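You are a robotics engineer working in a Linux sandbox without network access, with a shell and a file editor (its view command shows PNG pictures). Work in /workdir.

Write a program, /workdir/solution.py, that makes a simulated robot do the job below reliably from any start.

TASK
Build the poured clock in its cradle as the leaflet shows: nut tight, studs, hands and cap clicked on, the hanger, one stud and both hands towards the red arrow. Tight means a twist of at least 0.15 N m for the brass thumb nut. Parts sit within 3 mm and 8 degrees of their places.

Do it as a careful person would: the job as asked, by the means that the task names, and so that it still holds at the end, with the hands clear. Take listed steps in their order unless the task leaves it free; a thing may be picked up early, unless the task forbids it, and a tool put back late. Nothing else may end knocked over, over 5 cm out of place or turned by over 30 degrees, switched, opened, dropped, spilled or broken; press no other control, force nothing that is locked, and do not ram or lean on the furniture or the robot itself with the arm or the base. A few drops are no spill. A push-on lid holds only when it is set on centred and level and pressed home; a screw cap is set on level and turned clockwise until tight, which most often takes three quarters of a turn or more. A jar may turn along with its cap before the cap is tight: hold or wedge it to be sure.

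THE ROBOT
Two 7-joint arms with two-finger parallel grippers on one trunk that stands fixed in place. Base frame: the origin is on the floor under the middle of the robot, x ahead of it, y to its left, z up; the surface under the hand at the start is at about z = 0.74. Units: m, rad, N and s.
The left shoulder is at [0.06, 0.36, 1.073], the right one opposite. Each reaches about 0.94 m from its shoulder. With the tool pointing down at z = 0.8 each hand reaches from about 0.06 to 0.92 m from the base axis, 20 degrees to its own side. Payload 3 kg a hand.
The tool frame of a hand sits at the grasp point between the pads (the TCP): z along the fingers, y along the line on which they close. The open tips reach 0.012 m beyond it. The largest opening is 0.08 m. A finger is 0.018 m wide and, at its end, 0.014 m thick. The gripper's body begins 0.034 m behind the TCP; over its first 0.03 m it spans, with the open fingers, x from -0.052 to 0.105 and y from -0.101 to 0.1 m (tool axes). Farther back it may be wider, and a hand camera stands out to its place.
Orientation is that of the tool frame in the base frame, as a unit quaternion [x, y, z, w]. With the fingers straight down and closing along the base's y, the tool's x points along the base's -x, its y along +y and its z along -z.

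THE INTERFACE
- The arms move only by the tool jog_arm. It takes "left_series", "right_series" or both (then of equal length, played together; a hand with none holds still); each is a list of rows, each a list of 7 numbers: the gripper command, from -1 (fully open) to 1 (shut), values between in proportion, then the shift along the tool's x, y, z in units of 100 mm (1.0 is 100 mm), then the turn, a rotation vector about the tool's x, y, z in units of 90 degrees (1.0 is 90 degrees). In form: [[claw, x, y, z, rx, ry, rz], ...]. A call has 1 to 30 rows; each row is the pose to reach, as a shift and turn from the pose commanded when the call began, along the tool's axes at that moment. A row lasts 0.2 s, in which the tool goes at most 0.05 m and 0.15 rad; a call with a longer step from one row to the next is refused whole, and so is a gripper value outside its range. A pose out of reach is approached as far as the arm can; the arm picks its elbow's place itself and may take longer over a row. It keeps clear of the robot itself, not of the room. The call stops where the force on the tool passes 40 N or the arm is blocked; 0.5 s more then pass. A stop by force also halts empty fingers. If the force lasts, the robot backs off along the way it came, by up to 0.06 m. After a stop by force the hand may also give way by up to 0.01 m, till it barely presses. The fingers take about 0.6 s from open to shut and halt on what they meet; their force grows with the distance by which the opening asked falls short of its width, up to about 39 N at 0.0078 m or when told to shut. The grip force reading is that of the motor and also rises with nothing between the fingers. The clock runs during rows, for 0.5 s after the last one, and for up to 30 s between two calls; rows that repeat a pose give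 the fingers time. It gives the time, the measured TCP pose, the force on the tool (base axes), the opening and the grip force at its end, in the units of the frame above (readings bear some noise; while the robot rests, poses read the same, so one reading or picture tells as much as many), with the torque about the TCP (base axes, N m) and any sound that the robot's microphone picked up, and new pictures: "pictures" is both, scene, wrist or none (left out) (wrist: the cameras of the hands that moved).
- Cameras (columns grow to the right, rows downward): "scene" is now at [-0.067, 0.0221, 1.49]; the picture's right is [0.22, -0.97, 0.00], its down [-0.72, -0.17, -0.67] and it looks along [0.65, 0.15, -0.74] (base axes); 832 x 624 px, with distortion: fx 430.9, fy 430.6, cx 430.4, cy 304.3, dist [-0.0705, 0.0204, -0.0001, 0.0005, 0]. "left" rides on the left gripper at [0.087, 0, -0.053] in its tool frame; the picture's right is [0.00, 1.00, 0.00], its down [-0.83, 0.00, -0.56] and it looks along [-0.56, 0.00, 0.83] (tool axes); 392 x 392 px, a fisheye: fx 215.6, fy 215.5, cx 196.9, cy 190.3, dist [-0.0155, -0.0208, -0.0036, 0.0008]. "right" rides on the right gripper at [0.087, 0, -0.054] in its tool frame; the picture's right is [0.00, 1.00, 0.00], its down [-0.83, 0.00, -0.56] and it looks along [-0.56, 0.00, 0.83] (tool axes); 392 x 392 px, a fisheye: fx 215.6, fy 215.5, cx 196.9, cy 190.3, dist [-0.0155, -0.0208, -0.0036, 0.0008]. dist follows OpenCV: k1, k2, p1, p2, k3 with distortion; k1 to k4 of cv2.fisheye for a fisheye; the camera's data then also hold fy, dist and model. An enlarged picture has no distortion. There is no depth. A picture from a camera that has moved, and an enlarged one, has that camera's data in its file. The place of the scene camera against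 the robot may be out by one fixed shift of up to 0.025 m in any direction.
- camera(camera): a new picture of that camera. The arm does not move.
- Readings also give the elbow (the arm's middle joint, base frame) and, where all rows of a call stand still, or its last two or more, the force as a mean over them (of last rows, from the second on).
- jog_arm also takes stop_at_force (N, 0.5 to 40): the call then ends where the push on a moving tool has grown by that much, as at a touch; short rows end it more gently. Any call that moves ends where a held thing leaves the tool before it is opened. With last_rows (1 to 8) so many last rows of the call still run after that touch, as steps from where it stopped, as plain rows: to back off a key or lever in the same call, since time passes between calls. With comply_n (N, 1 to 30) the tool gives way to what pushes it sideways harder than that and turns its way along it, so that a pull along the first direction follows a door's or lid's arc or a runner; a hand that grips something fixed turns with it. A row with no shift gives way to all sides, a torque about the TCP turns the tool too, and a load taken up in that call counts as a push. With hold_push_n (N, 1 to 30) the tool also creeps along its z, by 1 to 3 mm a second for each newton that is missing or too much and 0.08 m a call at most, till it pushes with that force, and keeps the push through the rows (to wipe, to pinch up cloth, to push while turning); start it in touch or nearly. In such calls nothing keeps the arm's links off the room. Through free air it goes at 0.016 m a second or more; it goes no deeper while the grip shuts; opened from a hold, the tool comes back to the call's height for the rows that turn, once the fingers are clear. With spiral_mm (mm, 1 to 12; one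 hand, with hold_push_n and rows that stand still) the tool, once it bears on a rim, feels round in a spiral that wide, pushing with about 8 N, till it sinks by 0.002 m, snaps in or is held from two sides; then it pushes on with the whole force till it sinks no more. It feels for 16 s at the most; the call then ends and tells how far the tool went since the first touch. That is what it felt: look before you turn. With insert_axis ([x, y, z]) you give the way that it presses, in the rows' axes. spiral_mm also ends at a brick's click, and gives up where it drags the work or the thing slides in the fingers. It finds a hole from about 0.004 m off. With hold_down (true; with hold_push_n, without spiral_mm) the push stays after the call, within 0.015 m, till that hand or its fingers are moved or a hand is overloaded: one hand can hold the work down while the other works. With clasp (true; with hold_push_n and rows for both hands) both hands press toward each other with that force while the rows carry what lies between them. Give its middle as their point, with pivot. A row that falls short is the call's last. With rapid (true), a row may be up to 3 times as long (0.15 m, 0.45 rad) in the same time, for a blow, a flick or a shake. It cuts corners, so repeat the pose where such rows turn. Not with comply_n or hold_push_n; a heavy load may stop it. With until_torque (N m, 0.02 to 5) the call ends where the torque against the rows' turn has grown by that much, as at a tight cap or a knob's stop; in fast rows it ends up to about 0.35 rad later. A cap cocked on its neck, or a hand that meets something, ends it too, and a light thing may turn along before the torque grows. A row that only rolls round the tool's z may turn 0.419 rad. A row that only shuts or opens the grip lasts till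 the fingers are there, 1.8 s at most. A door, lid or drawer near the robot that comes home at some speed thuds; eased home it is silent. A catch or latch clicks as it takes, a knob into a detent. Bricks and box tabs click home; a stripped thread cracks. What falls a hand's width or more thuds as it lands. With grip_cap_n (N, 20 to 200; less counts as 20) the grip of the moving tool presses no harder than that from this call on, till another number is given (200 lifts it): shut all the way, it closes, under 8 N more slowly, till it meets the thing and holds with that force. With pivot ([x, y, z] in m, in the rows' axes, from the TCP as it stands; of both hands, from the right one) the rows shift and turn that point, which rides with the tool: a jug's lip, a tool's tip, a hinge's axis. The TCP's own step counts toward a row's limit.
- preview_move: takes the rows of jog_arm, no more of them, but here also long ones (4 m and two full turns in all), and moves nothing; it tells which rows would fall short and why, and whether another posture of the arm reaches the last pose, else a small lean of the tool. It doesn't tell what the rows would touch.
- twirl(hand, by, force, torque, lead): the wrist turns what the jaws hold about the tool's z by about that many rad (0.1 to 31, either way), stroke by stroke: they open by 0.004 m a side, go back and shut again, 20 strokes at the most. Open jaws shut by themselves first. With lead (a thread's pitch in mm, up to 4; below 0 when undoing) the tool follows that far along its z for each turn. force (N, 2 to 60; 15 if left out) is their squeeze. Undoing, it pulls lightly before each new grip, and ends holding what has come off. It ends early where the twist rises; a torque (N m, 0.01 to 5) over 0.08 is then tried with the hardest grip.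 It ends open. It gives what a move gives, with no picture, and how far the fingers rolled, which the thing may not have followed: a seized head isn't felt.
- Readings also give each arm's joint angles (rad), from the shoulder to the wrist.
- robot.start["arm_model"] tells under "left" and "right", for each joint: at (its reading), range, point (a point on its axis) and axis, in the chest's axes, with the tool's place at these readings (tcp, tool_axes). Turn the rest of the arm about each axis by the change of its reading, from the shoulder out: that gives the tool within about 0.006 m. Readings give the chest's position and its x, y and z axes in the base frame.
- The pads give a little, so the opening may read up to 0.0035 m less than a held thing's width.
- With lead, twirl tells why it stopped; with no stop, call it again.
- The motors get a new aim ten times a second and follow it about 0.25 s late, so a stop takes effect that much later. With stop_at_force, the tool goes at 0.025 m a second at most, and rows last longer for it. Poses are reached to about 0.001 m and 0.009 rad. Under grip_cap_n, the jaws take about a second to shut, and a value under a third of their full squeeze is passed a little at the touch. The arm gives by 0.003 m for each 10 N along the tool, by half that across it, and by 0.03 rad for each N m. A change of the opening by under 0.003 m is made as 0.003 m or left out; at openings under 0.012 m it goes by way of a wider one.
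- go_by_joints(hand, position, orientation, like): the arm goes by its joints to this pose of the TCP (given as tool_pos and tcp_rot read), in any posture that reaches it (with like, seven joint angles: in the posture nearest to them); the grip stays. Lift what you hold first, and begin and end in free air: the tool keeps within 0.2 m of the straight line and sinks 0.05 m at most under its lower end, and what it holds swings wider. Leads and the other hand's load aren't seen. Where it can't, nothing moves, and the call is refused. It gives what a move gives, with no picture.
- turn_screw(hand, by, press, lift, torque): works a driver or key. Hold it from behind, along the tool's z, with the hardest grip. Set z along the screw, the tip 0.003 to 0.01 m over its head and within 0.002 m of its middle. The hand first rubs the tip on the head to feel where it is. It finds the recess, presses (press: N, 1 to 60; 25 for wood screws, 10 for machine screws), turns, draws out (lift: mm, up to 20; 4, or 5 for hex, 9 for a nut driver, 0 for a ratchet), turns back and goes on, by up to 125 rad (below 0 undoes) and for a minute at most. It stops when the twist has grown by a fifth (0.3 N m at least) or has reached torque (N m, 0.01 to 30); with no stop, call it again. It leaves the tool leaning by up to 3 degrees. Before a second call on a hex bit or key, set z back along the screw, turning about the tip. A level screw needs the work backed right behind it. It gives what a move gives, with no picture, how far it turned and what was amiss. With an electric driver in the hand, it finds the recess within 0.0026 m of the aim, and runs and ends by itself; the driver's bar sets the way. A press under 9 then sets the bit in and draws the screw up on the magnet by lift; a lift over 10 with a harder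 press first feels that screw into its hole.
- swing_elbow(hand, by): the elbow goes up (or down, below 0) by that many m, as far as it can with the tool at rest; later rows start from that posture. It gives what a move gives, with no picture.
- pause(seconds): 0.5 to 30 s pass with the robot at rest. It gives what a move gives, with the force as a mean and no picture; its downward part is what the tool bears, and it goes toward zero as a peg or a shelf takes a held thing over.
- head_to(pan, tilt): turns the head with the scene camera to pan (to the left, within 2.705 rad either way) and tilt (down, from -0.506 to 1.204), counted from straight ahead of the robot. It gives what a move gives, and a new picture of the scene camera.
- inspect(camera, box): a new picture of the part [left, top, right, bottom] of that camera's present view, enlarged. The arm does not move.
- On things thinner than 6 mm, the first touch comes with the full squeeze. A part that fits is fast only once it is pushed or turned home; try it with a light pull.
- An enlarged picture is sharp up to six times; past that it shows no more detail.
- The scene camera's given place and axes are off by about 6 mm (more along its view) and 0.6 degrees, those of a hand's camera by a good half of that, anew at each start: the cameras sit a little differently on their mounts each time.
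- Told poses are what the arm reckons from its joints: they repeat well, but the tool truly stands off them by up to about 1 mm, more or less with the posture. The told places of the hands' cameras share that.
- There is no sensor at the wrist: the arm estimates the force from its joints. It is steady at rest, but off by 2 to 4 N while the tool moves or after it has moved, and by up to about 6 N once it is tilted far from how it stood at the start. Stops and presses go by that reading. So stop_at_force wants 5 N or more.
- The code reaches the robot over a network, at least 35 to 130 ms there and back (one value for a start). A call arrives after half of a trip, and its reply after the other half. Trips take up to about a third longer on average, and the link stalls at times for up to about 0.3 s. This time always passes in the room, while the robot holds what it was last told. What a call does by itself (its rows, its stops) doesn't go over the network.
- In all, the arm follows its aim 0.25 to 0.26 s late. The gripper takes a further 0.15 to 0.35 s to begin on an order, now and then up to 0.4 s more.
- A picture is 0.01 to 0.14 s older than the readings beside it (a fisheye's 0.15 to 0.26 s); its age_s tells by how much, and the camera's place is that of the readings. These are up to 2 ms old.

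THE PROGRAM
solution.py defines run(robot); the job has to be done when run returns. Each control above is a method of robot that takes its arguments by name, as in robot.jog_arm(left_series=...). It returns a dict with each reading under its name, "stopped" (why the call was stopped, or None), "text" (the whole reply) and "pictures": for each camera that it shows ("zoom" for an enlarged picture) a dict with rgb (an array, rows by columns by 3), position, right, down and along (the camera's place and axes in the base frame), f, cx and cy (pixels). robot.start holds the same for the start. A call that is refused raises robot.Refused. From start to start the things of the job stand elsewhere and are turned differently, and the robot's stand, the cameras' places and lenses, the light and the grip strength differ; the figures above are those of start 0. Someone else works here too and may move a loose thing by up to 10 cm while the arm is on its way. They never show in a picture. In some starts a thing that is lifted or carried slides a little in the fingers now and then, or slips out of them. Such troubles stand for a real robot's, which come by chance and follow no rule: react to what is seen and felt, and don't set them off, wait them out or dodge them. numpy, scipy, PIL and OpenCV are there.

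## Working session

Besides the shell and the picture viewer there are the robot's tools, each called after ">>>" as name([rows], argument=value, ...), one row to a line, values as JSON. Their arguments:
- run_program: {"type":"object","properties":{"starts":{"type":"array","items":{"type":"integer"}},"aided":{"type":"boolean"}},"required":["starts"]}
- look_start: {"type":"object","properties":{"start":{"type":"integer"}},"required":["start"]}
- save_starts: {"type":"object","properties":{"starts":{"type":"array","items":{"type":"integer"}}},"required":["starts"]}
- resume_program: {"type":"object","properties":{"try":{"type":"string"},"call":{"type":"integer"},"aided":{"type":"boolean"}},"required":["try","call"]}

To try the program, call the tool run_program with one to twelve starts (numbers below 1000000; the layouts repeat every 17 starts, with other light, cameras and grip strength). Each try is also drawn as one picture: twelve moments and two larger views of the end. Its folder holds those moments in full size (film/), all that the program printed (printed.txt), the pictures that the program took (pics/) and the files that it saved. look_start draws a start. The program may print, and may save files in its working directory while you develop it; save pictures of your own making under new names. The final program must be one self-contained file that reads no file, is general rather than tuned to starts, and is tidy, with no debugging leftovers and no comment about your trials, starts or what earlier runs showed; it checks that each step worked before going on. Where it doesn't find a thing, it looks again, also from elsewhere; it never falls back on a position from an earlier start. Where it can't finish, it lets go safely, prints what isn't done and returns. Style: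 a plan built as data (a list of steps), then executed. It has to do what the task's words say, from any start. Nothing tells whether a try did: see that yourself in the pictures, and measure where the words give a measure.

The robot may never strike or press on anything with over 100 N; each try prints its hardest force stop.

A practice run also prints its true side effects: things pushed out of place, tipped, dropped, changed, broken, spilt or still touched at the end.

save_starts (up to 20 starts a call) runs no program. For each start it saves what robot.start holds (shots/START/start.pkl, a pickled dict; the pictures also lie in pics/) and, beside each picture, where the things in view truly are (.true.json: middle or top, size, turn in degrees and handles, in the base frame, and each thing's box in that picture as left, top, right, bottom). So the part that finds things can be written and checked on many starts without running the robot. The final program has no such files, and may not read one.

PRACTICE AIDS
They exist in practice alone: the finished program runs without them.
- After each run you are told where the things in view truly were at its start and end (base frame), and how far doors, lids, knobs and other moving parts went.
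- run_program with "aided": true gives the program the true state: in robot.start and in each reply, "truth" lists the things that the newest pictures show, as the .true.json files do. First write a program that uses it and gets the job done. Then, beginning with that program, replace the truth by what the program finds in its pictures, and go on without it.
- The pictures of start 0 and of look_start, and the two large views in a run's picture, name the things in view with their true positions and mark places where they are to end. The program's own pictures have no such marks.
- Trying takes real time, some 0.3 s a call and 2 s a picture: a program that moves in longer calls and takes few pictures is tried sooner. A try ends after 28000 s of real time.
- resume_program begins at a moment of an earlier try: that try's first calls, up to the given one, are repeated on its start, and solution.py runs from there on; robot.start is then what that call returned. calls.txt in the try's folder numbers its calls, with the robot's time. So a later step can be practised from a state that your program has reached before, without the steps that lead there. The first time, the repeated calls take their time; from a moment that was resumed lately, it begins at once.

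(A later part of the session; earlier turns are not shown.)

>>> run_program(starts=[266,267,268,269,270,271,272,273,274,275,276,277], aided=true)

```text
start 266: the program ran to its end; ended at 168 s after 85 calls; force stops 0; side effects: none; picture: runs/069_start266/film.png
truly, at the start (base frame, m): clock cradle middle [0.649, 0.102, 0.763], turned -85.0 degrees; black clock movement middle [0.545, 0.289, 0.773], turned -170.0 degrees; poured clock face middle [0.709, 0.389, 0.782], turned -84.0 degrees; brass thumb nut middle [0.524, -0.13, 0.749], turned 75.0 degrees; brass hour stud middle [0.71, -0.155, 0.756], turned 13.0 degrees; brass hour stud middle [0.679, -0.396, 0.746], turned -4.0 degrees; brass hour stud middle [0.705, -0.298, 0.756], turned -17.0 degrees; short yellow hand middle [0.64, -0.185, 0.759], turned -90.0 degrees; long white hand middle [0.649, -0.245, 0.759], turned -90.0 degrees; red centre cap middle [0.787, -0.351, 0.753], turned 172.0 degrees; clock hand board middle [0.678, -0.25, 0.749], turned -90.0 degrees; clock face board middle [0.659, 0.384, 0.759], turned -84.0 degrees
truly, at the end (base frame, m): clock cradle middle [0.649, 0.102, 0.763], turned -85.0 degrees; black clock movement middle [0.644, 0.101, 0.794], turned -85.0 degrees; poured clock face middle [0.709, 0.389, 0.782], turned -84.0 degrees; brass thumb nut middle [0.524, -0.13, 0.749], turned 75.0 degrees; brass hour stud middle [0.71, -0.155, 0.756], turned 13.0 degrees; brass hour stud middle [0.679, -0.396, 0.746], turned -4.0 degrees; brass hour stud middle [0.705, -0.298, 0.756], turned -17.0 degrees; short yellow hand middle [0.64, -0.185, 0.759], turned -90.0 degrees; long white hand middle [0.649, -0.245, 0.759], turned -90.0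 degrees; clock face board middle [0.659, 0.384, 0.759], turned -84.0 degrees
movement into the nest, hanger to the arrow: the movement was dropped
The clock is built.

start 267: the program ran to its end; ended at 191 s after 90 calls; force stops 0; side effects: none; picture: runs/069_start267/film.png
truly, at the start (base frame, m): clock cradle middle [0.728, 0.0, 0.763], turned -90.0 degrees; black clock movement middle [0.472, 0.231, 0.768], turned 122.0 degrees; poured clock face middle [0.728, 0.294, 0.782], turned -102.0 degrees; brass thumb nut middle [0.548, -0.191, 0.744], turned -34.0 degrees; brass hour stud middle [0.786, -0.294, 0.756], turned -70.0 degrees; brass hour stud middle [0.799, -0.254, 0.756], turned 15.0 degrees; brass hour stud middle [0.886, -0.368, 0.747], turned 159.0 degrees; brass hour stud middle [0.791, -0.182, 0.747], turned -144.0 degrees; short yellow hand middle [0.69, -0.235, 0.759], turned -90.0 degrees; long white hand middle [0.699, -0.295, 0.759], turned -90.0 degrees; red centre cap middle [0.796, -0.214, 0.753], turned -63.0 degrees; clock face board middle [0.679, 0.304, 0.759], turned -102.0 degrees; clock hand board middle [0.728, -0.3, 0.749], turned -90.0 degrees
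truly, at the end (base frame, m): clock cradle middle [0.728, 0.0, 0.763], turned -90.0 degrees; black clock movement middle [0.723, 0.0, 0.794], turned -90.0 degrees; poured clock face middle [0.728, 0.294, 0.782], turned -102.0 degrees; brass thumb nut middle [0.548, -0.191, 0.744], turned -34.0 degrees; brass hour stud middle [0.786, -0.294, 0.756], turned -70.0 degrees; brass hour stud middle [0.799, -0.254, 0.756], turned 15.0 degrees; brass hour stud middle [0.886, -0.368, 0.747], turned 159.0 degrees; brass hour stud middle [0.791, -0.182, 0.747], turned -144.0 degrees; short yellow hand middle [0.69, -0.235, 0.759], turned -90.0 degrees; long white hand middle [0.699, -0.295, 0.759], turned -90.0 degrees; red centre cap middle [0.796, -0.214, 0.753], turned -63.0 degrees
movement into the nest, hanger to the arrow: the movement was dropped
The clock is built.

start 268: the program ran to its end; ended at 157 s after 81 calls; force stops 0; side effects: none; picture: runs/069_start268/film.png
truly, at the start (base frame, m): clock cradle middle [0.693, 0.08, 0.763], turned -154.0 degrees; black clock movement middle [0.523, 0.412, 0.773], turned 82.0 degrees; poured clock face middle [0.709, 0.368, 0.782], turned -97.0 degrees; brass thumb nut middle [0.514, -0.317, 0.744], turned -164.0 degrees; brass hour stud middle [0.719, -0.337, 0.756], turned 12.0 degrees; brass hour stud middle [0.691, -0.216, 0.756], turned -100.0 degrees; brass hour stud middle [0.682, -0.279, 0.756], turned -177.0 degrees; short yellow hand middle [0.64, -0.185, 0.759], turned -90.0 degrees; long white hand middle [0.649, -0.245, 0.759], turned -90.0 degrees; clock hand board middle [0.678, -0.25, 0.749], turned -90.0 degrees; clock face board middle [0.66, 0.374, 0.759], turned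 -97.0 degrees
truly, at the end (base frame, m): clock cradle middle [0.693, 0.08, 0.763], turned -154.0 degrees; black clock movement middle [0.69, 0.085, 0.794], turned -154.0 degrees; poured clock face middle [0.709, 0.368, 0.782], turned -97.0 degrees; brass thumb nut middle [0.514, -0.317, 0.744], turned -164.0 degrees; brass hour stud middle [0.719, -0.337, 0.756], turned 12.0 degrees; brass hour stud middle [0.691, -0.216, 0.756], turned -100.0 degrees; brass hour stud middle [0.682, -0.279, 0.756], turned -177.0 degrees; short yellow hand middle [0.64, -0.185, 0.759], turned -90.0 degrees; long white hand middle [0.649, -0.245, 0.759], turned -90.0 degrees; clock face board middle [0.66, 0.374, 0.759], turned -97.0 degrees
movement into the nest, hanger to the arrow: the movement was dropped
The clock is built.

start 269: the program ran to its end; ended at 235 s after 114 calls; force stops 0; side effects: none; picture: runs/069_start269/film.png
truly, at the start (base frame, m): clock cradle middle [0.727, -0.038, 0.763], turned 79.0 degrees; black clock movement middle [0.56, 0.28, 0.773], turned 158.0 degrees; poured clock face middle [0.734, 0.273, 0.782], turned -78.0 degrees; brass thumb nut middle [0.448, -0.242, 0.744], turned -168.0 degrees; brass hour stud middle [0.788, -0.258, 0.756], turned -174.0 degrees; brass hour stud middle [0.687, -0.333, 0.756], turned -61.0 degrees; brass hour stud middle [0.819, -0.318, 0.756], turned 61.0 degrees; short yellow hand middle [0.69, -0.235, 0.759], turned -90.0 degrees; long white hand middle [0.699, -0.295, 0.759], turned -90.0 degrees; red centre cap middle [0.854, -0.407, 0.753], turned 22.0 degrees; clock face board middle [0.685, 0.263, 0.759], turned -78.0 degrees; clock hand board middle [0.728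, -0.3, 0.749], turned -90.0 degrees; clock leaflet middle [0.995, 0.03, 0.873], turned -89.0 degrees
truly, at the end (base frame, m): clock cradle middle [0.727, -0.038, 0.763], turned 79.0 degrees; black clock movement middle [0.734, -0.039, 0.794], turned 79.0 degrees; poured clock face middle [0.734, 0.273, 0.782], turned -78.0 degrees; brass thumb nut middle [0.448, -0.242, 0.744], turned -168.0 degrees; brass hour stud middle [0.788, -0.258, 0.756], turned -174.0 degrees; brass hour stud middle [0.687, -0.333, 0.756], turned -61.0 degrees; brass hour stud middle [0.819, -0.318, 0.756], turned 61.0 degrees; short yellow hand middle [0.69, -0.235, 0.759], turned -90.0 degrees; long white hand middle [0.699, -0.295, 0.759], turned -90.0 degrees; red centre cap middle [0.854, -0.407, 0.753], turned 22.0 degrees
movement into the nest, hanger to the arrow: the movement was dropped
movement into the nest, hanger to the arrow: the movement has slipped out of the fingers
The clock is built.

start 270: the program ran to its end; ended at 247 s after 111 calls; force stops 0; side effects: none; picture: runs/069_start270/film.png
truly, at the start (base frame, m): clock cradle middle [0.741, -0.081, 0.763], turned 160.0 degrees; black clock movement middle [0.621, 0.129, 0.773], turned -173.0 degrees; poured clock face middle [0.766, 0.26, 0.782], turned -82.0 degrees; brass thumb nut middle [0.684, -0.314, 0.753], turned -167.0 degrees; brass hour stud middle [0.813, -0.486, 0.747], turned -30.0 degrees; brass hour stud middle [0.759, -0.397, 0.756], turned -141.0 degrees; brass hour stud middle [0.794, -0.426, 0.756], turned -117.0 degrees; short yellow hand middle [0.74, -0.285, 0.759], turned -90.0 degrees; long white hand middle [0.749, -0.345, 0.759], turned -90.0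 degrees; red centre cap middle [0.805, -0.302, 0.753], turned -47.0 degrees; clock face board middle [0.716, 0.254, 0.759], turned -82.0 degrees; clock hand board middle [0.778, -0.35, 0.749], turned -90.0 degrees
truly, at the end (base frame, m): clock cradle middle [0.741, -0.081, 0.763], turned 159.0 degrees; black clock movement middle [0.742, -0.076, 0.794], turned 159.0 degrees; poured clock face middle [0.766, 0.26, 0.782], turned -82.0 degrees; brass thumb nut middle [0.684, -0.314, 0.753], turned -167.0 degrees; brass hour stud middle [0.813, -0.486, 0.747], turned -30.0 degrees; brass hour stud middle [0.867, -0.398, 0.756], turned 32.0 degrees; brass hour stud middle [0.759, -0.397, 0.756], turned -141.0 degrees; brass hour stud middle [0.794, -0.426, 0.756], turned -117.0 degrees; short yellow hand middle [0.74, -0.285, 0.759], turned -90.0 degrees; long white hand middle [0.749, -0.345, 0.759], turned -90.0 degrees
movement into the nest, hanger to the arrow: the movement has slipped out of the fingers
movement into the nest, hanger to the arrow: the movement was dropped
The clock is built.

start 271: the program ran to its end; ended at 182 s after 91 calls; force stops 0; side effects: none; picture: runs/069_start271/film.png
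truly, at the start (base frame, m): clock cradle middle [0.639, 0.116, 0.763], turned 103.0 degrees; black clock movement middle [0.529, 0.363, 0.773], turned 109.0 degrees; poured clock face middle [0.698, 0.428, 0.782], turned -94.0 degrees; brass thumb nut middle [0.546, -0.061, 0.753], turned -43.0 degrees; brass hour stud middle [0.647, -0.171, 0.756], turned -105.0 degrees; brass hour stud middle [0.682, -0.248, 0.756], turned -118.0 degrees; brass hour stud middle [0.694, -0.038, 0.756], turned 65.0 degrees; brass hour stud middle [0.723, -0.246, 0.756], turned 151.0 degrees; short yellow hand middle [0.623, -0.08, 0.759], turned -87.0 degrees; long white hand middle [0.635, -0.14, 0.759], turned -87.0 degrees; red centre cap middle [0.75, -0.149, 0.753], turned -75.0 degrees; clock face board middle [0.648, 0.431, 0.759], turned -94.0 degrees; clock hand board middle [0.664, -0.143, 0.749], turned -87.0 degrees; clock leaflet middle [0.938, 0.152, 0.873], turned -92.0 degrees
truly, at the end (base frame, m): clock cradle middle [0.639, 0.116, 0.763], turned 103.0 degrees; black clock movement middle [0.646, 0.118, 0.794], turned 103.0 degrees; poured clock face middle [0.698, 0.428, 0.782], turned -94.0 degrees; brass thumb nut middle [0.546, -0.061, 0.753], turned -43.0 degrees; brass hour stud middle [0.647, -0.171, 0.756], turned -105.0 degrees; brass hour stud middle [0.682, -0.248, 0.756], turned -118.0 degrees; brass hour stud middle [0.694, -0.038, 0.756], turned 65.0 degrees; brass hour stud middle [0.723, -0.246, 0.756], turned 151.0 degrees; short yellow hand middle [0.623, -0.08, 0.759], turned -87.0 degrees; long white hand middle [0.635, -0.14, 0.759], turned -87.0 degrees; red centre cap middle [0.75, -0.149, 0.753], turned -75.0 degrees; clock face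 board middle [0.648, 0.431, 0.759], turned -94.0 degrees
movement into the nest, hanger to the arrow: the movement was dropped
The clock is built.

start 272: the program ran to its end; ended at 177 s after 87 calls; force stops 0; side effects: none; picture: runs/069_start272/film.png
truly, at the start (base frame, m): clock cradle middle [0.697, 0.156, 0.763], turned 82.0 degrees; black clock movement middle [0.519, 0.472, 0.773], turned 141.0 degrees; poured clock face middle [0.715, 0.483, 0.782], turned -91.0 degrees; brass thumb nut middle [0.518, -0.181, 0.749], turned -162.0 degrees; brass hour stud middle [0.682, -0.274, 0.747], turned 53.0 degrees; brass hour stud middle [0.643, -0.219, 0.756], turned 173.0 degrees; brass hour stud middle [0.749, -0.214, 0.756], turned 124.0 degrees; brass hour stud middle [0.65, -0.114, 0.756], turned -118.0 degrees; short yellow hand middle [0.64, -0.085, 0.759], turned -90.0 degrees; long white hand middle [0.649, -0.145, 0.759], turned -90.0 degrees; red centre cap middle [0.696, -0.203, 0.753], turned -131.0 degrees; clock hand board middle [0.678, -0.15, 0.749], turned -90.0 degrees; clock face board middle [0.665, 0.484, 0.759], turned -91.0 degrees
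truly, at the end (base frame, m): clock cradle middle [0.635, 0.153, 0.763], turned 83.0 degrees; black clock movement middle [0.641, 0.153, 0.794], turned 83.0 degrees; poured clock face middle [0.715, 0.483, 0.782], turned -91.0 degrees; brass thumb nut middle [0.518, -0.181, 0.749], turned -162.0 degrees; brass hour stud middle [0.682, -0.274, 0.747], turned 53.0 degrees; brass hour stud middle [0.643, -0.219, 0.756], turned 173.0 degrees; brass hour stud middle [0.749, -0.214, 0.756], turned 124.0 degrees; brass hour stud middle [0.65, -0.114, 0.756], turned -118.0 degrees; short yellow hand middle [0.64, -0.085, 0.759], turned -90.0 degrees; long white hand middle [0.649, -0.145, 0.759], turned -90.0 degrees; red centre cap middle [0.696, -0.203, 0.753], turned -131.0 degrees; clock face board middle [0.665, 0.484, 0.759], turned -91.0 degrees
movement into the nest, hanger to the arrow: the movement was dropped
The clock is built.

start 273: the program ran to its end; ended at 260 s after 113 calls; force stops 0; side effects: none; picture: runs/069_start273/film.png
truly, at the start (base frame, m): clock cradle middle [0.645, 0.154, 0.763], turned -64.0 degrees; black clock movement middle [0.381, 0.334, 0.764], turned 19.0 degrees; poured clock face middle [0.728, 0.45, 0.782], turned -90.0 degrees; brass thumb nut middle [0.571, -0.244, 0.753], turned 12.0 degrees; brass hour stud middle [0.72, -0.219, 0.756], turned -16.0 degrees; brass hour stud middle [0.697, -0.051, 0.756], turned 0.0 degrees; brass hour stud middle [0.617, -0.249, 0.756], turned 145.0 degrees; brass hour stud middle [0.74, -0.298, 0.746], turned 28.0 degrees; short yellow hand middle [0.634, -0.081, 0.759], turned -92.0 degrees; long white hand middle [0.641, -0.142, 0.759], turned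 -92.0 degrees; red centre cap middle [0.842, -0.233, 0.744], turned 88.0 degrees; clock hand board middle [0.669, -0.148, 0.749], turned -92.0 degrees; clock face board middle [0.678, 0.45, 0.759], turned -90.0 degrees; clock leaflet middle [0.941, 0.169, 0.873], turned -90.0 degrees
truly, at the end (base frame, m): clock cradle middle [0.645, 0.154, 0.763], turned -64.0 degrees; black clock movement middle [0.64, 0.151, 0.794], turned -64.0 degrees; poured clock face middle [0.728, 0.45, 0.782], turned -90.0 degrees; brass thumb nut middle [0.571, -0.244, 0.753], turned 12.0 degrees; brass hour stud middle [0.72, -0.219, 0.756], turned -16.0 degrees; brass hour stud middle [0.697, -0.051, 0.756], turned 0.0 degrees; brass hour stud middle [0.617, -0.249, 0.756], turned 145.0 degrees; brass hour stud middle [0.74, -0.298, 0.746], turned 28.0 degrees; short yellow hand middle [0.634, -0.081, 0.759], turned -92.0 degrees; long white hand middle [0.641, -0.142, 0.759], turned -92.0 degrees; red centre cap middle [0.842, -0.233, 0.744], turned 88.0 degrees; clock face board middle [0.678, 0.45, 0.759], turned -90.0 degrees
movement into the nest, hanger to the arrow: the movement was dropped
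movement into the nest, hanger to the arrow: the movement has moved
The clock is built.

start 274: the program ran to its end; ended at 170 s after 89 calls; force stops 0; side effects: none; picture: runs/069_start274/film.png
truly, at the start (base frame, m): clock cradle middle [0.724, 0.07, 0.763], turned -105.0 degrees; black clock movement middle [0.605, 0.279, 0.773], turned 64.0 degrees; poured clock face middle [0.76, 0.345, 0.782], turned -85.0 degrees; brass thumb nut middle [0.632, -0.375, 0.75], turned -14.0 degrees; brass hour stud middle [0.74, -0.202, 0.756], turned 3.0 degrees; brass hour stud middle [0.803, -0.28, 0.756], turned -124.0 degrees; brass hour stud middle [0.815, -0.148, 0.756], turned -149.0 degrees; short yellow hand middle [0.675, -0.189, 0.759], turned -86.0 degrees; long white hand middle [0.689, -0.248, 0.759], turned -86.0 degrees; red centre cap middle [0.806, -0.34, 0.753], turned -164.0 degrees; clock face board middle [0.71, 0.341, 0.759], turned -85.0 degrees; clock leaflet middle [0.993, 0.05, 0.873], turned -90.0 degrees
truly, at the end (base frame, m): clock cradle middle [0.724, 0.07, 0.763], turned -105.0 degrees; black clock movement middle [0.719, 0.072, 0.794], turned -105.0 degrees; poured clock face middle [0.76, 0.345, 0.782], turned -85.0 degrees; brass thumb nut middle [0.632, -0.375, 0.75], turned -14.0 degrees; brass hour stud middle [0.74, -0.202, 0.756], turned 3.0 degrees; brass hour stud middle [0.803, -0.28, 0.756], turned -124.0 degrees; short yellow hand middle [0.675, -0.189, 0.759], turned -86.0 degrees; long white hand middle [0.689, -0.248, 0.759], turned -86.0 degrees; red centre cap middle [0.806, -0.34, 0.753], turned -164.0 degrees
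movement into the nest, hanger to the arrow: the movement was dropped
The clock is built.

start 275: the program ran to its end; ended at 175 s after 78 calls; force stops 0; side effects: none; picture: runs/069_start275/film.png
truly, at the start (base frame, m): clock cradle middle [0.678, 0.0, 0.763], turned -90.0 degrees; black clock movement middle [0.503, 0.188, 0.769], turned 115.0 degrees; poured clock face middle [0.728, 0.3, 0.782], turned -90.0 degrees; brass thumb nut middle [0.567, -0.256, 0.753], turned 158.0 degrees; brass hour stud middle [0.761, -0.281, 0.756], turned -11.0 degrees; brass hour stud middle [0.695, -0.299, 0.756], turned 93.0 degrees; brass hour stud middle [0.683, -0.198, 0.756], turned -173.0 degrees; short yellow hand middle [0.633, -0.233, 0.759], turned -98.0 degrees; long white hand middle [0.634, -0.294, 0.759], turned -98.0 degrees; red centre cap middle [0.735, -0.32, 0.753], turned -162.0 degrees; clock face board middle [0.678, 0.3, 0.759], turned -90.0 degrees; clock hand board middle [0.662, -0.303, 0.749], turned -98.0 degrees; clock leaflet middle [0.947, 0.016, 0.873], turned -89.0 degrees
truly, at the end (base frame, m): clock cradle middle [0.678, 0.0, 0.763], turned -90.0 degrees; black clock movement middle [0.673, 0.0, 0.794], turned -90.0 degrees; poured clock face middle [0.728, 0.3, 0.782], turned -90.0 degrees; brass thumb nut middle [0.567, -0.256, 0.753], turned 158.0 degrees; brass hour stud middle [0.761, -0.281, 0.756], turned -11.0 degrees; brass hour stud middle [0.695, -0.299, 0.756], turned 93.0 degrees; brass hour stud middle [0.683, -0.198, 0.756], turned -173.0 degrees; short yellow hand middle [0.633, -0.233, 0.759], turned -98.0 degrees; long white hand middle [0.634, -0.294, 0.759], turned -98.0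 degrees; red centre cap middle [0.735, -0.32, 0.753], turned -162.0 degrees
movement into the nest, hanger to the arrow: the movement was dropped
The clock is built.

start 276: the program ran to its end; ended at 166 s after 81 calls; force stops 0; side effects: none; picture: runs/069_start276/film.png
truly, at the start (base frame, m): clock cradle middle [0.694, 0.036, 0.763], turned 104.0 degrees; black clock movement middle [0.513, 0.298, 0.773], turned 48.0 degrees; poured clock face middle [0.676, 0.331, 0.782], turned -97.0 degrees; brass thumb nut middle [0.397, -0.166, 0.744], turned -25.0 degrees; brass hour stud middle [0.739, -0.278, 0.756], turned 111.0 degrees; brass hour stud middle [0.671, -0.357, 0.756], turned -138.0 degrees; brass hour stud middle [0.824, -0.305, 0.756], turned 127.0 degrees; brass hour stud middle [0.711, -0.239, 0.756], turned 102.0 degrees; short yellow hand middle [0.64, -0.185, 0.759], turned -90.0 degrees; long white hand middle [0.649, -0.245, 0.759], turned -90.0 degrees; red centre cap middle [0.686, -0.169, 0.753], turned -86.0 degrees; clock face board middle [0.627, 0.337, 0.759], turned -97.0 degrees; clock hand board middle [0.678, -0.25, 0.749], turned -90.0 degrees; clock leaflet middle [0.947, 0.043, 0.873], turned -90.0 degrees
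truly, at the end (base frame, m): clock cradle middle [0.694, 0.036, 0.763], turned 104.0 degrees; black clock movement middle [0.7, 0.038, 0.794], turned 104.0 degrees; poured clock face middle [0.676, 0.331, 0.782], turned -97.0 degrees; brass thumb nut middle [0.397, -0.166, 0.744], turned -25.0 degrees; brass hour stud middle [0.739, -0.278, 0.756], turned 111.0 degrees; brass hour stud middle [0.671, -0.357, 0.756], turned -138.0 degrees; brass hour stud middle [0.824, -0.305, 0.756], turned 127.0 degrees; brass hour stud middle [0.711, -0.239, 0.756], turned 102.0 degrees; short yellow hand middle [0.64, -0.185, 0.759], turned -90.0 degrees; long white hand middle [0.649, -0.245, 0.759], turned -90.0 degrees; red centre cap middle [0.686, -0.169, 0.753], turned -86.0 degrees; clock face board middle [0.627, 0.337, 0.759], turned -97.0 degrees
movement into the nest, hanger to the arrow: the movement was dropped
The clock is built.

start 277: the program ran to its end; ended at 204 s after 100 calls; force stops 0; side effects: none; picture: runs/069_start277/film.png
truly, at the start (base frame, m): clock cradle middle [0.747, 0.002, 0.763], turned 0.0 degrees; black clock movement middle [0.568, 0.279, 0.772], turned -101.0 degrees; poured clock face middle [0.774, 0.276, 0.782], turned -89.0 degrees; brass thumb nut middle [0.564, -0.25, 0.749], turned 13.0 degrees; brass hour stud middle [0.8, -0.332, 0.756], turned -164.0 degrees; brass hour stud middle [0.782, -0.253, 0.756], turned 176.0 degrees; brass hour stud middle [0.666, -0.212, 0.756], turned -35.0 degrees; brass hour stud middle [0.791, -0.406, 0.756], turned -45.0 degrees; short yellow hand middle [0.686, -0.243, 0.759], turned -92.0 degrees; long white hand middle [0.693, -0.303, 0.759], turned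 -92.0 degrees; red centre cap middle [0.826, -0.176, 0.744], turned -116.0 degrees; clock face board middle [0.724, 0.274, 0.759], turned -89.0 degrees
truly, at the end (base frame, m): clock cradle middle [0.747, 0.002, 0.763], turned 0.0 degrees; black clock movement middle [0.747, -0.003, 0.794], turned 1.0 degrees; poured clock face middle [0.774, 0.276, 0.782], turned -89.0 degrees; brass thumb nut middle [0.564, -0.25, 0.749], turned 13.0 degrees; brass hour stud middle [0.8, -0.332, 0.756], turned -164.0 degrees; brass hour stud middle [0.782, -0.253, 0.756], turned 176.0 degrees; brass hour stud middle [0.666, -0.212, 0.756], turned -35.0 degrees; brass hour stud middle [0.791, -0.406, 0.756], turned -45.0 degrees; short yellow hand middle [0.686, -0.243, 0.759], turned -92.0 degrees; long white hand middle [0.693, -0.303, 0.759], turned -92.0 degrees; red centre cap middle [0.826, -0.176, 0.744], turned -116.0 degrees
movement into the nest, hanger to the arrow: the movement has slipped out of the fingers
movement into the nest, hanger to the arrow: the movement was dropped
movement into the nest, hanger to the arrow: the movement is not down in the nest with its hanger to the arrow
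Not done: movement into the nest, hanger to the arrow; face over the shaft; nut tight, a stud hole to the arrow; first stud clicked in; second stud clicked in; third stud clicked in; fourth stud clicked in; yellow hand clicked on, to the arrow; white hand clicked on, to the arrow; cap clicked on
```

```bash
cd /workdir; for d in runs/069*; do echo "$(basename $d) $(grep -h "DROP\|TRUE" $d/log.txt | sed 's/  */ /g; s/ hd.*//' | tr '\n' ' ')"; done; W=170 dev/lg 069_start277 1 1 | tail -32
```

```text
069_start266  DROP movement at [602.7 197.5 839.6]  TRUE movement[603, 232, 773]y7t23 
069_start267  DROP movement at [641.8 92.3 840.4]  TRUE movement[651, 92, 785]y3t0 
069_start268  DROP movement at [672.9 162.2 839.9]  TRUE movement[647, 150, 785]y-155t0 
069_start269  DROP movement at [711.8 54.5 840.1]  TRUE movement[692, 113, 773]y-91t16 
069_start270  DROP movement at [729.9 -30.1 839.9]  TRUE movement[705, -36, 796]y-15t21 
069_start271  DROP movement at [613.5 247.1 840. ]  TRUE movement[603, 255, 764]y158t0 
069_start272  DROP movement at [670.8 284.8 839.8]  TRUE movement[664, 287, 764]y-136t0 
069_start273  DROP movement at [564.6 210.6 840.7]  TRUE movement[562, 221, 785]y106t0 
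069_start274  DROP movement at [680.4 159.3 839.7]  TRUE movement[705, 207, 779]y66t12 
069_start275  DROP movement at [648.8 24.1 839.9]  TRUE movement[663, 15, 799]y48t8 
069_start276  DROP movement at [654. 144.8 839.9]  TRUE movement[641, 170, 764]y106t0 
069_start277  DROP movement at [739.4 11.2 839.9]  TRUE movement[758, -4, 799]y-9t11 
>>> movement into the nest, hanger to the arrow: the movement has slipped out of the fingers
 survey cra:[746 -14] mov:[566 281] fac:[773 278] nut:[563 -253] stu:[660 -211],[791 -331],[783 -404],[776 -252] yel:[661 -242] whi:[662 -303] cap:[821 -175]
 obs8 fitted<identify s0.84 [568.1 280.5 750,] y-7.0 t12.8 d[2.2 0.5 1,] || movement[572, 279, 773]y-7t14 face[774, 276, 782]y1t0
 route 0.2s left cost 1.67 mid [0,0,8.9] pick [564.5 280.8 766.5] hd -97 ln -2 rl 12 place [746.9 -14.8 786.9] hd 1 ln -5 rl 0
 obs10 spot<sight s0.70 [570.6 281,748.9] y-7.1 t13.3 d[2.4 0.6 -1.1] || movement[572, 279, 773]y-7t14 face[774, 276, 782]y1t0
 obs11 spot<sight s0.74 [569.5 281,747.8] y-7.2 t13.7 d[-1.1 0,-1.1] || movement[572, 279, 773]y-7t14 face[774, 276, 782]y1t0
52 98s lower<close_on l [565.8 281.4 772.5] hd -97 ln -2 rl 12 F[0,0,1] w65.6 
53 100s lower<close_on l [565.8 281,764,] hd -97 ln -2 rl 12 F[0,1,2] w65.6 
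 DROP movement at [739.4 11.2 839.9] hd -81 ln -5 rl 1
>>> movement into the nest, hanger to the arrow: the movement was dropped
 survey cra:[747 -14] mov:[774 -1] fac:[773 277] nut:[564 -253] stu:[660 -211],[777 -252],[783 -404],[792 -330] yel:[662 -242] whi:[663 -303] cap:[821 -175]
 TRUE movement[758, -4, 799]y-9t11
 obs12 fitted<identify s0.91 [749.8 1.3 775.5] y171.5 t10.0 d[2.1 16,5.4] || cradle[747, 2, 763]y90t0 movement[758, -4, 799]y-9t11
 route 0.4s left cost 1.15 mid [2,0,9.6] pick [749.2 -1.2 792.5] hd -98 ln -5 rl 1 place [747.1 -14.8 787.9] hd 1 ln -15 rl 0
 obs14 spot<sight s0.88 [750,2.4 776.3] y-8.7 t10.3 d[0.3 1.1 0.8] || cradle[747, 2, 763]y90t0 movement[758, -4, 799]y-9t11
 obs15 spot<sight s0.61 [751,2.4 775.8] y-8.7 t10.3 d[0.9 0,0.5] || cradle[747, 2, 763]y90t0 movement[758, -4, 799]y-9t11
77 158s lower<close_on l [749.5 0.2 801.1] hd -99 ln -5 rl 0 F[1,4,2] w66.0 
78 160s lower<close_on l [750.8 0.2 794,] hd -99 ln -5 rl 0 F[2,3,2] w66.0 
 obs16 see_load<spot s0.60 [4.5 0.1 16.5] y90.0 t164.0 d[0.1 0.1 -1.3]
 obs17 see_load<spot s0.66 [3.9 0.1 16.2] y89.5 t164.2 d[0.7 0.1 -1.6]
 obs18 spot<sight s0.90 [747.6 -10.6 770.5] y90.7 t0.0 d[0,4.2 0.4] || cradle[747, 2, 763]y90t0 movement[756, -11, 821]y11t4
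 obs19 see_load<spot s0.67 [4.5 0.2 16.2] y89.9 t164.8 d[0,0.1 0.3]
 obs20 spot<sight s0.71 [747.2 -11.1 770.4] y90.7 t0.0 d[0.4 0.5 0.1] || cradle[747, 2, 763]y90t0 movement[744, -6, 809]y91t4
85 172s insert<seat_part l [747.3 -11.8 797.7] hd 0 ln -15 rl 0 F[1,1,0] w55.8 
86 174s lower<insert l [747,-11.9 794,] hd 0 ln -15 rl 0 F[0,2,1] w55.8 TOUCH
88 175s insert<seat_part l [746.3 -11.3 798.6] hd 1 ln -15 rl 0 F[0,1,0] w55.8 
89 178s lower<insert l [745.9 -11.3 789.1] hd 1 ln -15 rl 0 F[0,0,2] w55.8 TOUCH
 obs21 fitted<identify s0.74 [747.1 -10.2 771.5] y91.0 t0.5 d[0.6 4.5 1.4] || cradle[747, 2, 763]y90t0 movement[747, -3, 794]y91t0
 obs23 fitted<identify s0.74 [747,-10.2 771.5] y1.0 t0.6 d[0.6 8.1 0.7] || cradle[747, 2, 763]y90t0 movement[747, -3, 794]y91t0
>>> movement into the nest, hanger to the arrow: the movement is not down in the nest with its hanger to the arrow
>>> Not done: movement into the nest, hanger to the arrow; face over the shaft; nut tight, a stud hole to the arrow; first stud clicked in; second stud clicked in; third 
=== end at call 100 real 188s
```

```bash
cd /workdir; ls; ls dev; wc -l src/*; cat dev/mk
```

```text
dev
pics
runs
shots
solution.py
src
start0
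cal.py
core.py
data.py
drops
e1.py
e10.py
e11.py
e12.py
e13.py
e2.py
e3.py
e4.py
e5.py
e6.py
e7.py
e8.py
e9.py
ed.py
face_ok.py
hook.py
hook0.py
kin.py
lg
lib.py
lib0.py
mk
mont.py
ob
pm
sv
t1.py
t10.py
t11.py
t12.py
t13.py
t14.py
t15.py
t16.py
t17.py
t18.py
t2.py
t20.py
t21.py
t22.py
t23.py
t24.py
t25.py
t26.py
t27.py
t28.py
t29.py
t29b.py
t3.py
t30.py
t31.py
t32.py
t33.py
t34.py
t35.py
t36.py
t37.py
t38.py
t39.py
t4.py
t40.py
t41.py
t42.py
t43.py
t44.py
t5.py
t6.py
t7.py
t8.py
t9.py
vis.py
x_drop.py
x_mdrop.py
x_press.py
x_press2.py
xp
  117 src/a_base.py
  169 src/b_vision.py
  148 src/c_parts.py
  292 src/d_arm.py
  187 src/e_survey.py
  122 src/f_plan.py
  849 src/g_job.py
 1884 total
#!/bin/bash
# mk [final] | mk LAST ATTEMPTS [RUN FIRST]
cd /workdir
if [ "$1" = final ]; then cat src/[a-z]_*.py > solution.py; exit; fi
{ cat src/[a-z]_*.py dev/hook.py; echo "LAST=${1:-99}; ATTEMPTS=${2:-ATTEMPTS}; RESUME='$3'; FIRST=${4:-0}; SAVE=${SAVE:-1}"; [ -n "$EXTRA" ] && cat $EXTRA; } > solution.py
python3 -m py_compile solution.py && rm -rf __pycache__
[ -n "$3" ] && grep "=== step $4 " runs/$3/log.txt
exit 0
```

```bash
cd /workdir; cat src/a_base.py src/b_vision.py
```

```text
"""Builds the poured clock in its cradle, in the order of the leaflet.

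The head camera finds the things roughly, the hand cameras measure them, and a small planner picks
the arm and the grasp for each part. Lengths are in m; the sizes of the parts are written in mm.
"""
from collections import namedtuple
from contextlib import suppress
from itertools import accumulate, chain, islice, product

import cv2
import numpy as np
from scipy.linalg import block_diag
from scipy.optimize import least_squares
from scipy.spatial.transform import Rotation

MM = 0.001
DEG = np.pi / 180
UP = np.array([0.0, 0.0, 1.0])
DOWN = np.diag([-1.0, 1.0, -1.0])  # a tool that points down, its camera towards the robot
TABLE = 0.74  # about; each thing's height is measured
norm = np.linalg.norm


class Trouble(Exception):
    """A step did not go as it should and has to be tried again."""


TROUBLES = (Trouble, ValueError, cv2.error)  # the other two come of fitting to a picture that shows nothing of use


# ---------------------------------------------------------------- geometry

def turn(x=0.0, y=0.0, z=0.0):
    """The matrix of a rotation vector."""
    return cv2.Rodrigues(np.array([x, y, z], float))[0]


def rotvec(rot):
    return Rotation.from_matrix(rot).as_rotvec()


def level(angle):
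    """The level unit vector at this angle."""
    return np.array([np.cos(angle), np.sin(angle), 0.0])


def bearing(vector):
    return np.arctan2(vector[1], vector[0])


def wrap(angle, period=2 * np.pi):
    return (angle + period / 2) % period - period / 2


def off_ray(eye, through, point):
    """How far a point lies off the ray from the eye through another one."""
    return norm(np.cross(through - eye, point - eye)) / norm(through - eye)


def main_axis(points):
    """The level direction in which points spread the most, towards their thinner end."""
    spread = (points - points.mean(0)) * [1, 1, 0]
    axis = np.linalg.svd(spread, full_matrices=False)[2][0]
    return axis if np.sum((spread @ axis) ** 3) > 0 else -axis


def attitude(heading, lean=0.0):
    """A tool whose camera looks along the heading and whose fingers lean that way."""
    return turn(z=heading) @ turn(y=-lean) @ DOWN


class Pose:
    """A place and an orientation. Calling it maps points from its frame to the outer one."""

    def __init__(self, at=(0, 0, 0), rot=np.eye(3)):
        self.at, self.rot = np.array(at, float), np.array(rot, float)

    def __call__(self, points):
        return np.asarray(points) @ self.rot.T + self.at

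    def __matmul__(self, other):
        return Pose(self(other.at), self.rot @ other.rot)

    def __add__(self, shift):
        return Pose(self.at + shift, self.rot)

    @property
    def inverse(self):
        return Pose(-self.at @ self.rot, self.rot.T)

    @property
    def yaw(self):
        return bearing(self.rot[:, 0])

    @property
    def tilt(self):
        return np.arccos(np.clip(self.rot[2, 2], -1, 1))


def flat(at, yaw=0.0):
    return Pose(at, turn(z=yaw))


def drum(radius, *heights, at=(0, 0), count=40):
    """Rings round an upright axis, from sizes in mm."""
    return MM * np.array([radius * level(angle) + [*at, height] for height in heights
                          for angle in np.arange(count) * 2 * np.pi / count])


def block(xs, ys, zs):
    """All points of a grid, from sizes in mm."""
    return MM * np.array(list(product(xs, ys, zs)), float)


def padded(points, margin):
    """The points with a margin (mm) round each."""
    return (points[:, None] + block(*[[-0.8 * margin, 0.8 * margin]] * 3)).reshape(-1, 3)


# ---------------------------------------------------------------- measuring in pictures

CUES = {  # each is high on one kind of surface
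    "brass": lambda r, g, b: np.maximum(1 - b / np.maximum(r, g), -0.1),
    "shiny brass": lambda r, g, b: np.maximum(CUES["brass"](r, g, b), (b - 195) / 80),  # it may mirror a lamp
    "yellow": lambda r, g, b: np.maximum(np.minimum(r, g) - b, 0) / 200,
    "red": lambda r, g, b: 1 - g / r,
    "white": lambda r, g, b: np.log(np.minimum(r, b)),
    "dark": lambda r, g, b: -0.5 * np.log(r + g + b),
    "blue": lambda r, g, b: np.minimum((b - r) / (b + r), 0.3),
    "hole": lambda r, g, b: -0.2 * np.log(np.maximum(b - 0.7 * r, 0) + 8),
}
Outline = namedtuple("Outline", "points normals cues")
Estimate = namedtuple("Estimate", "pose cov support")  # support: the share of the outline seen on edges


class View:
    """An enlarged picture and its camera."""

    def __init__(self, picture):
        self.camera = Pose(picture["position"], np.array([picture["right"], picture["down"], picture["along"]]).T)
        self.focal, self.middle = picture["f"], np.array([picture["cx"], picture["cy"]])
        self.rgb = cv2.GaussianBlur(picture["rgb"].astype(np.float32), (0, 0), 0.8) + 2
        self.maps = {}

    def project(self, points):
        local = (points - self.camera.at) @ self.camera.rot
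        return self.middle + self.focal * local[..., :2] / np.maximum(local[..., 2:], MM)

    def sample(self, points):
        """The colours at a grid of points, NaN where they are out of sight."""
        pixels = self.project(points).astype(np.float32)
        return cv2.remap(self.rgb, pixels, None, cv2.INTER_LINEAR, borderValue=(np.nan,) * 3)

    def pixel_size(self, point):
        return self.camera.inverse(point)[2] / self.focal

    def slopes(self, outline, pose):
        """How far each point of an outline moves outward (pixels) with the shifts and turns of the pose."""
        moves = (self.project(outline.points + 1e-5 * np.eye(3)[:, None]) - self.project(outline.points)) / 1e-5
        shifts = (moves * outline.normals).sum(2).T
        return np.hstack([shifts, np.cross(outline.points - pose.at, shifts)])

    def rim(self, solid):
        """The corners of a convex solid that make its silhouette, in order and closed."""
        order = cv2.convexHull(self.project(solid).astype(np.float32), returnPoints=False)[:, 0]
        return solid[np.r_[order, order[0]]]

    def blank(self, solids):
        """Rules out what these convex solids hide."""
        for solid in solids:
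            cv2.fillConvexPoly(self.rgb, self.project(self.rim(solid)).round().astype(np.int32), (np.nan,) * 3)
        self.maps = {}

    def outline(self, shape, pose, spacing=4):
        """Points along the edges of a shape: convex solids (or bare edges) with their cues, front ones last."""
        rims = [self.rim(pose(solid)) if len(solid) > 2 else pose(solid) for _, solid in shape]
        corners = [self.project(rim) for rim in rims]
        sides = [np.diff(ring, axis=0) for ring in corners]
        outward = [side[:, ::-1] * [1, -1] / (norm(side, axis=1, keepdims=True) + 1e-9) for side in sides]
        found = []
        for index, (cue, _) in enumerate(shape):
            way = np.r_[0, np.cumsum(norm(sides[index], axis=1))]
            marks = np.arange(spacing / 2, min(way[-1], 4000) if cue else 0, spacing)
            points = np.array([np.interp(marks, way, column) for column in rims[index].T]).T
            seen = np.ones(len(marks), bool)
            for other, (other_cue, solid) in enumerate(shape):
                if len(solid) > 2 and (other > index or other < index and other_cue == cue):
                    beyond = self.project(points) @ outward[other].T - (corners[other][1:] * outward[other]).sum(1)
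                    seen &= beyond.max(1) > 1.5
            normals = outward[index][np.searchsorted(way, marks[seen]) - 1]
            found.append((points[seen], normals, np.full(len(normals), cue or "")))
        return Outline(*(np.concatenate(column) for column in zip(*found)))

    def is_dazzled(self, shape, pose):
        """Tells whether a mirrored lamp whites out what is round a thing."""
        outline = self.outline(shape, pose)
        pixels = np.float32([self.project(outline.points) + outline.normals * 2 * MM / self.pixel_size(pose.at)])
        shades = cv2.remap(self.rgb.min(2), pixels, None, cv2.INTER_NEAREST, borderValue=np.nan)
        return (shades > 215).sum() > 0.5 * np.isfinite(shades).sum()

    def contrast(self, outline, pixels, gap):
        """The cue inside less the cue outside, at a row of pixels for each point. NaN where hidden."""
        values = np.zeros(pixels.shape[:2])
        for cue in set(outline.cues):
            if cue not in self.maps:
                self.maps[cue] = CUES[cue](*cv2.split(self.rgb))
            own = outline.cues == cue
            for sign in (1, -1):
                spots = (pixels[own] - sign * gap * outline.normals[own, None]).astype(np.float32)
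                values[own] += sign * cv2.remap(self.maps[cue], spots, None, cv2.INTER_LINEAR, borderValue=np.nan)
        return np.where(outline.cues[:, None] == "white", abs(values), values)  # shaded white may be the darker side

    def edges(self, outline, reach):
        """For each point of an outline, how far out the best edge lies (pixels) and how clear it is."""
        offsets = np.arange(-reach - 1, reach + 2)
        pixels = self.project(outline.points)[:, None] + offsets[:, None] * outline.normals[:, None]
        profile = self.contrast(outline, pixels, 1.5)
        visible = np.isfinite(profile[:, reach - 1:reach + 4]).all(1)
        profile = np.nan_to_num(profile)
        best = (profile * (1 - 0.6 * (offsets / (reach + 1)) ** 2))[:, 1:-1].argmax(1) + 1
        before, peak, after = (profile[np.arange(len(best)), best + step] for step in (-1, 0, 1))
        fraction = np.clip(0.5 * (after - before) / np.maximum(2 * peak - before - after, 1e-6), -1, 1)
        return offsets[best] + fraction, np.clip((peak - 0.02) / 0.06, 0, 1) * visible, visible


def guess(pose, shifts, turns):
    """An estimate that may be off by about these shifts (mm) and turns (degrees) along x, y and z."""
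    return Estimate(pose, np.diag(np.r_[np.ones(3) * shifts * MM, np.ones(3) * turns * DEG] ** 2), 0.0)


def widened(estimate, shifts):
    return estimate._replace(cov=estimate.cov + guess(None, shifts, 0).cov)


def nudged(pose, change):
    return Pose(pose.at + change[:3], turn(*change[3:]) @ pose.rot)


def search(view, shape, estimate):
    """Tries a grid of likely poses. Returns the one with the most contrast and the grid's step in pixels."""
    pose, root = estimate.pose, np.linalg.cholesky(estimate.cov)
    outline = view.outline(shape, pose, 6)
    if len(outline.points) < 6:
        raise Trouble("a thing is out of sight")
    _, sigmas, axes = np.linalg.svd(view.slopes(outline, pose) @ root, full_matrices=False)
    sigmas *= np.sqrt(2 / len(outline.points))
    step = 2
    while np.prod(2 * np.round(2.8 * sigmas / step) + 1) > 5000:
        step *= 1.1
    counts = np.round(2.8 * sigmas / step)
    grid = np.array(list(product(*(np.arange(-count, count + 1) for count in counts)))) * step / (sigmas + 1e-9)
    changes = grid @ axes @ root.T
    points = outline.points[:, None] + changes[:, :3] + np.cross(changes[:, 3:], outline.points[:, None] - pose.at)
    scores = np.clip(np.nan_to_num(view.contrast(outline, view.project(points), step)), -0.3, 0.3).sum(0)
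    return nudged(pose, changes[(scores * (1 - 0.012 * (grid ** 2).sum(1))).argmax()]), step


def observe(view, shape, estimate, blur=1.5):
    """Improves an estimate by pulling the outline of the shape onto the edges in a view.

    Blur makes a thing look larger or smaller all round, by about this many pixels. That swell is fitted too.
    """
    prior = estimate.cov + guess(None, 0.3, 0.05).cov
    pose, step = search(view, shape, estimate._replace(cov=prior))
    stiffness, swell = block_diag(np.linalg.inv(prior), blur ** -2), 0.0
    for reach in np.geomspace(max(2.5 * step, 1.5 * MM / view.pixel_size(pose.at)), 4, 7).round().astype(int):
        outline = view.outline(shape, pose)
        offsets, clear, visible = view.edges(outline, reach)
        slopes = np.c_[view.slopes(outline, pose), np.ones(len(offsets))]
        weights = clear / (1 + ((offsets - swell) / (0.4 * reach)) ** 2) ** 2 * 25 / (visible.sum() + 25)
        cov = np.linalg.inv(stiffness + slopes.T @ (weights[:, None] * slopes))
        back = np.r_[estimate.pose.at - pose.at, rotvec(estimate.pose.rot @ pose.rot.T), 0]
        *change, swell = cov @ (slopes.T @ (weights * offsets) + stiffness @ back)
        pose = nudged(pose, change)
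    return Estimate(pose, cov[:6, :6], (clear / (1 + ((offsets - swell) / 1.5) ** 4)).sum() / (visible.sum() + 5))


def likeliest(views, shape, guesses):
    """Follows each guess through all views and returns the estimate that explains them best."""
    results = []
    for first in guesses:
        steps = list(accumulate(views, lambda estimate, view: observe(view, shape, estimate), initial=first))[1:]
        moved = steps[-1].pose.at - first.pose.at
        support = np.mean([step.support for step in steps])
        results.append((support - 0.005 * moved[2] ** 2 / first.cov[2, 2], steps[-1]._replace(support=support)))
    return max(results, key=lambda result: result[0])[1]
```

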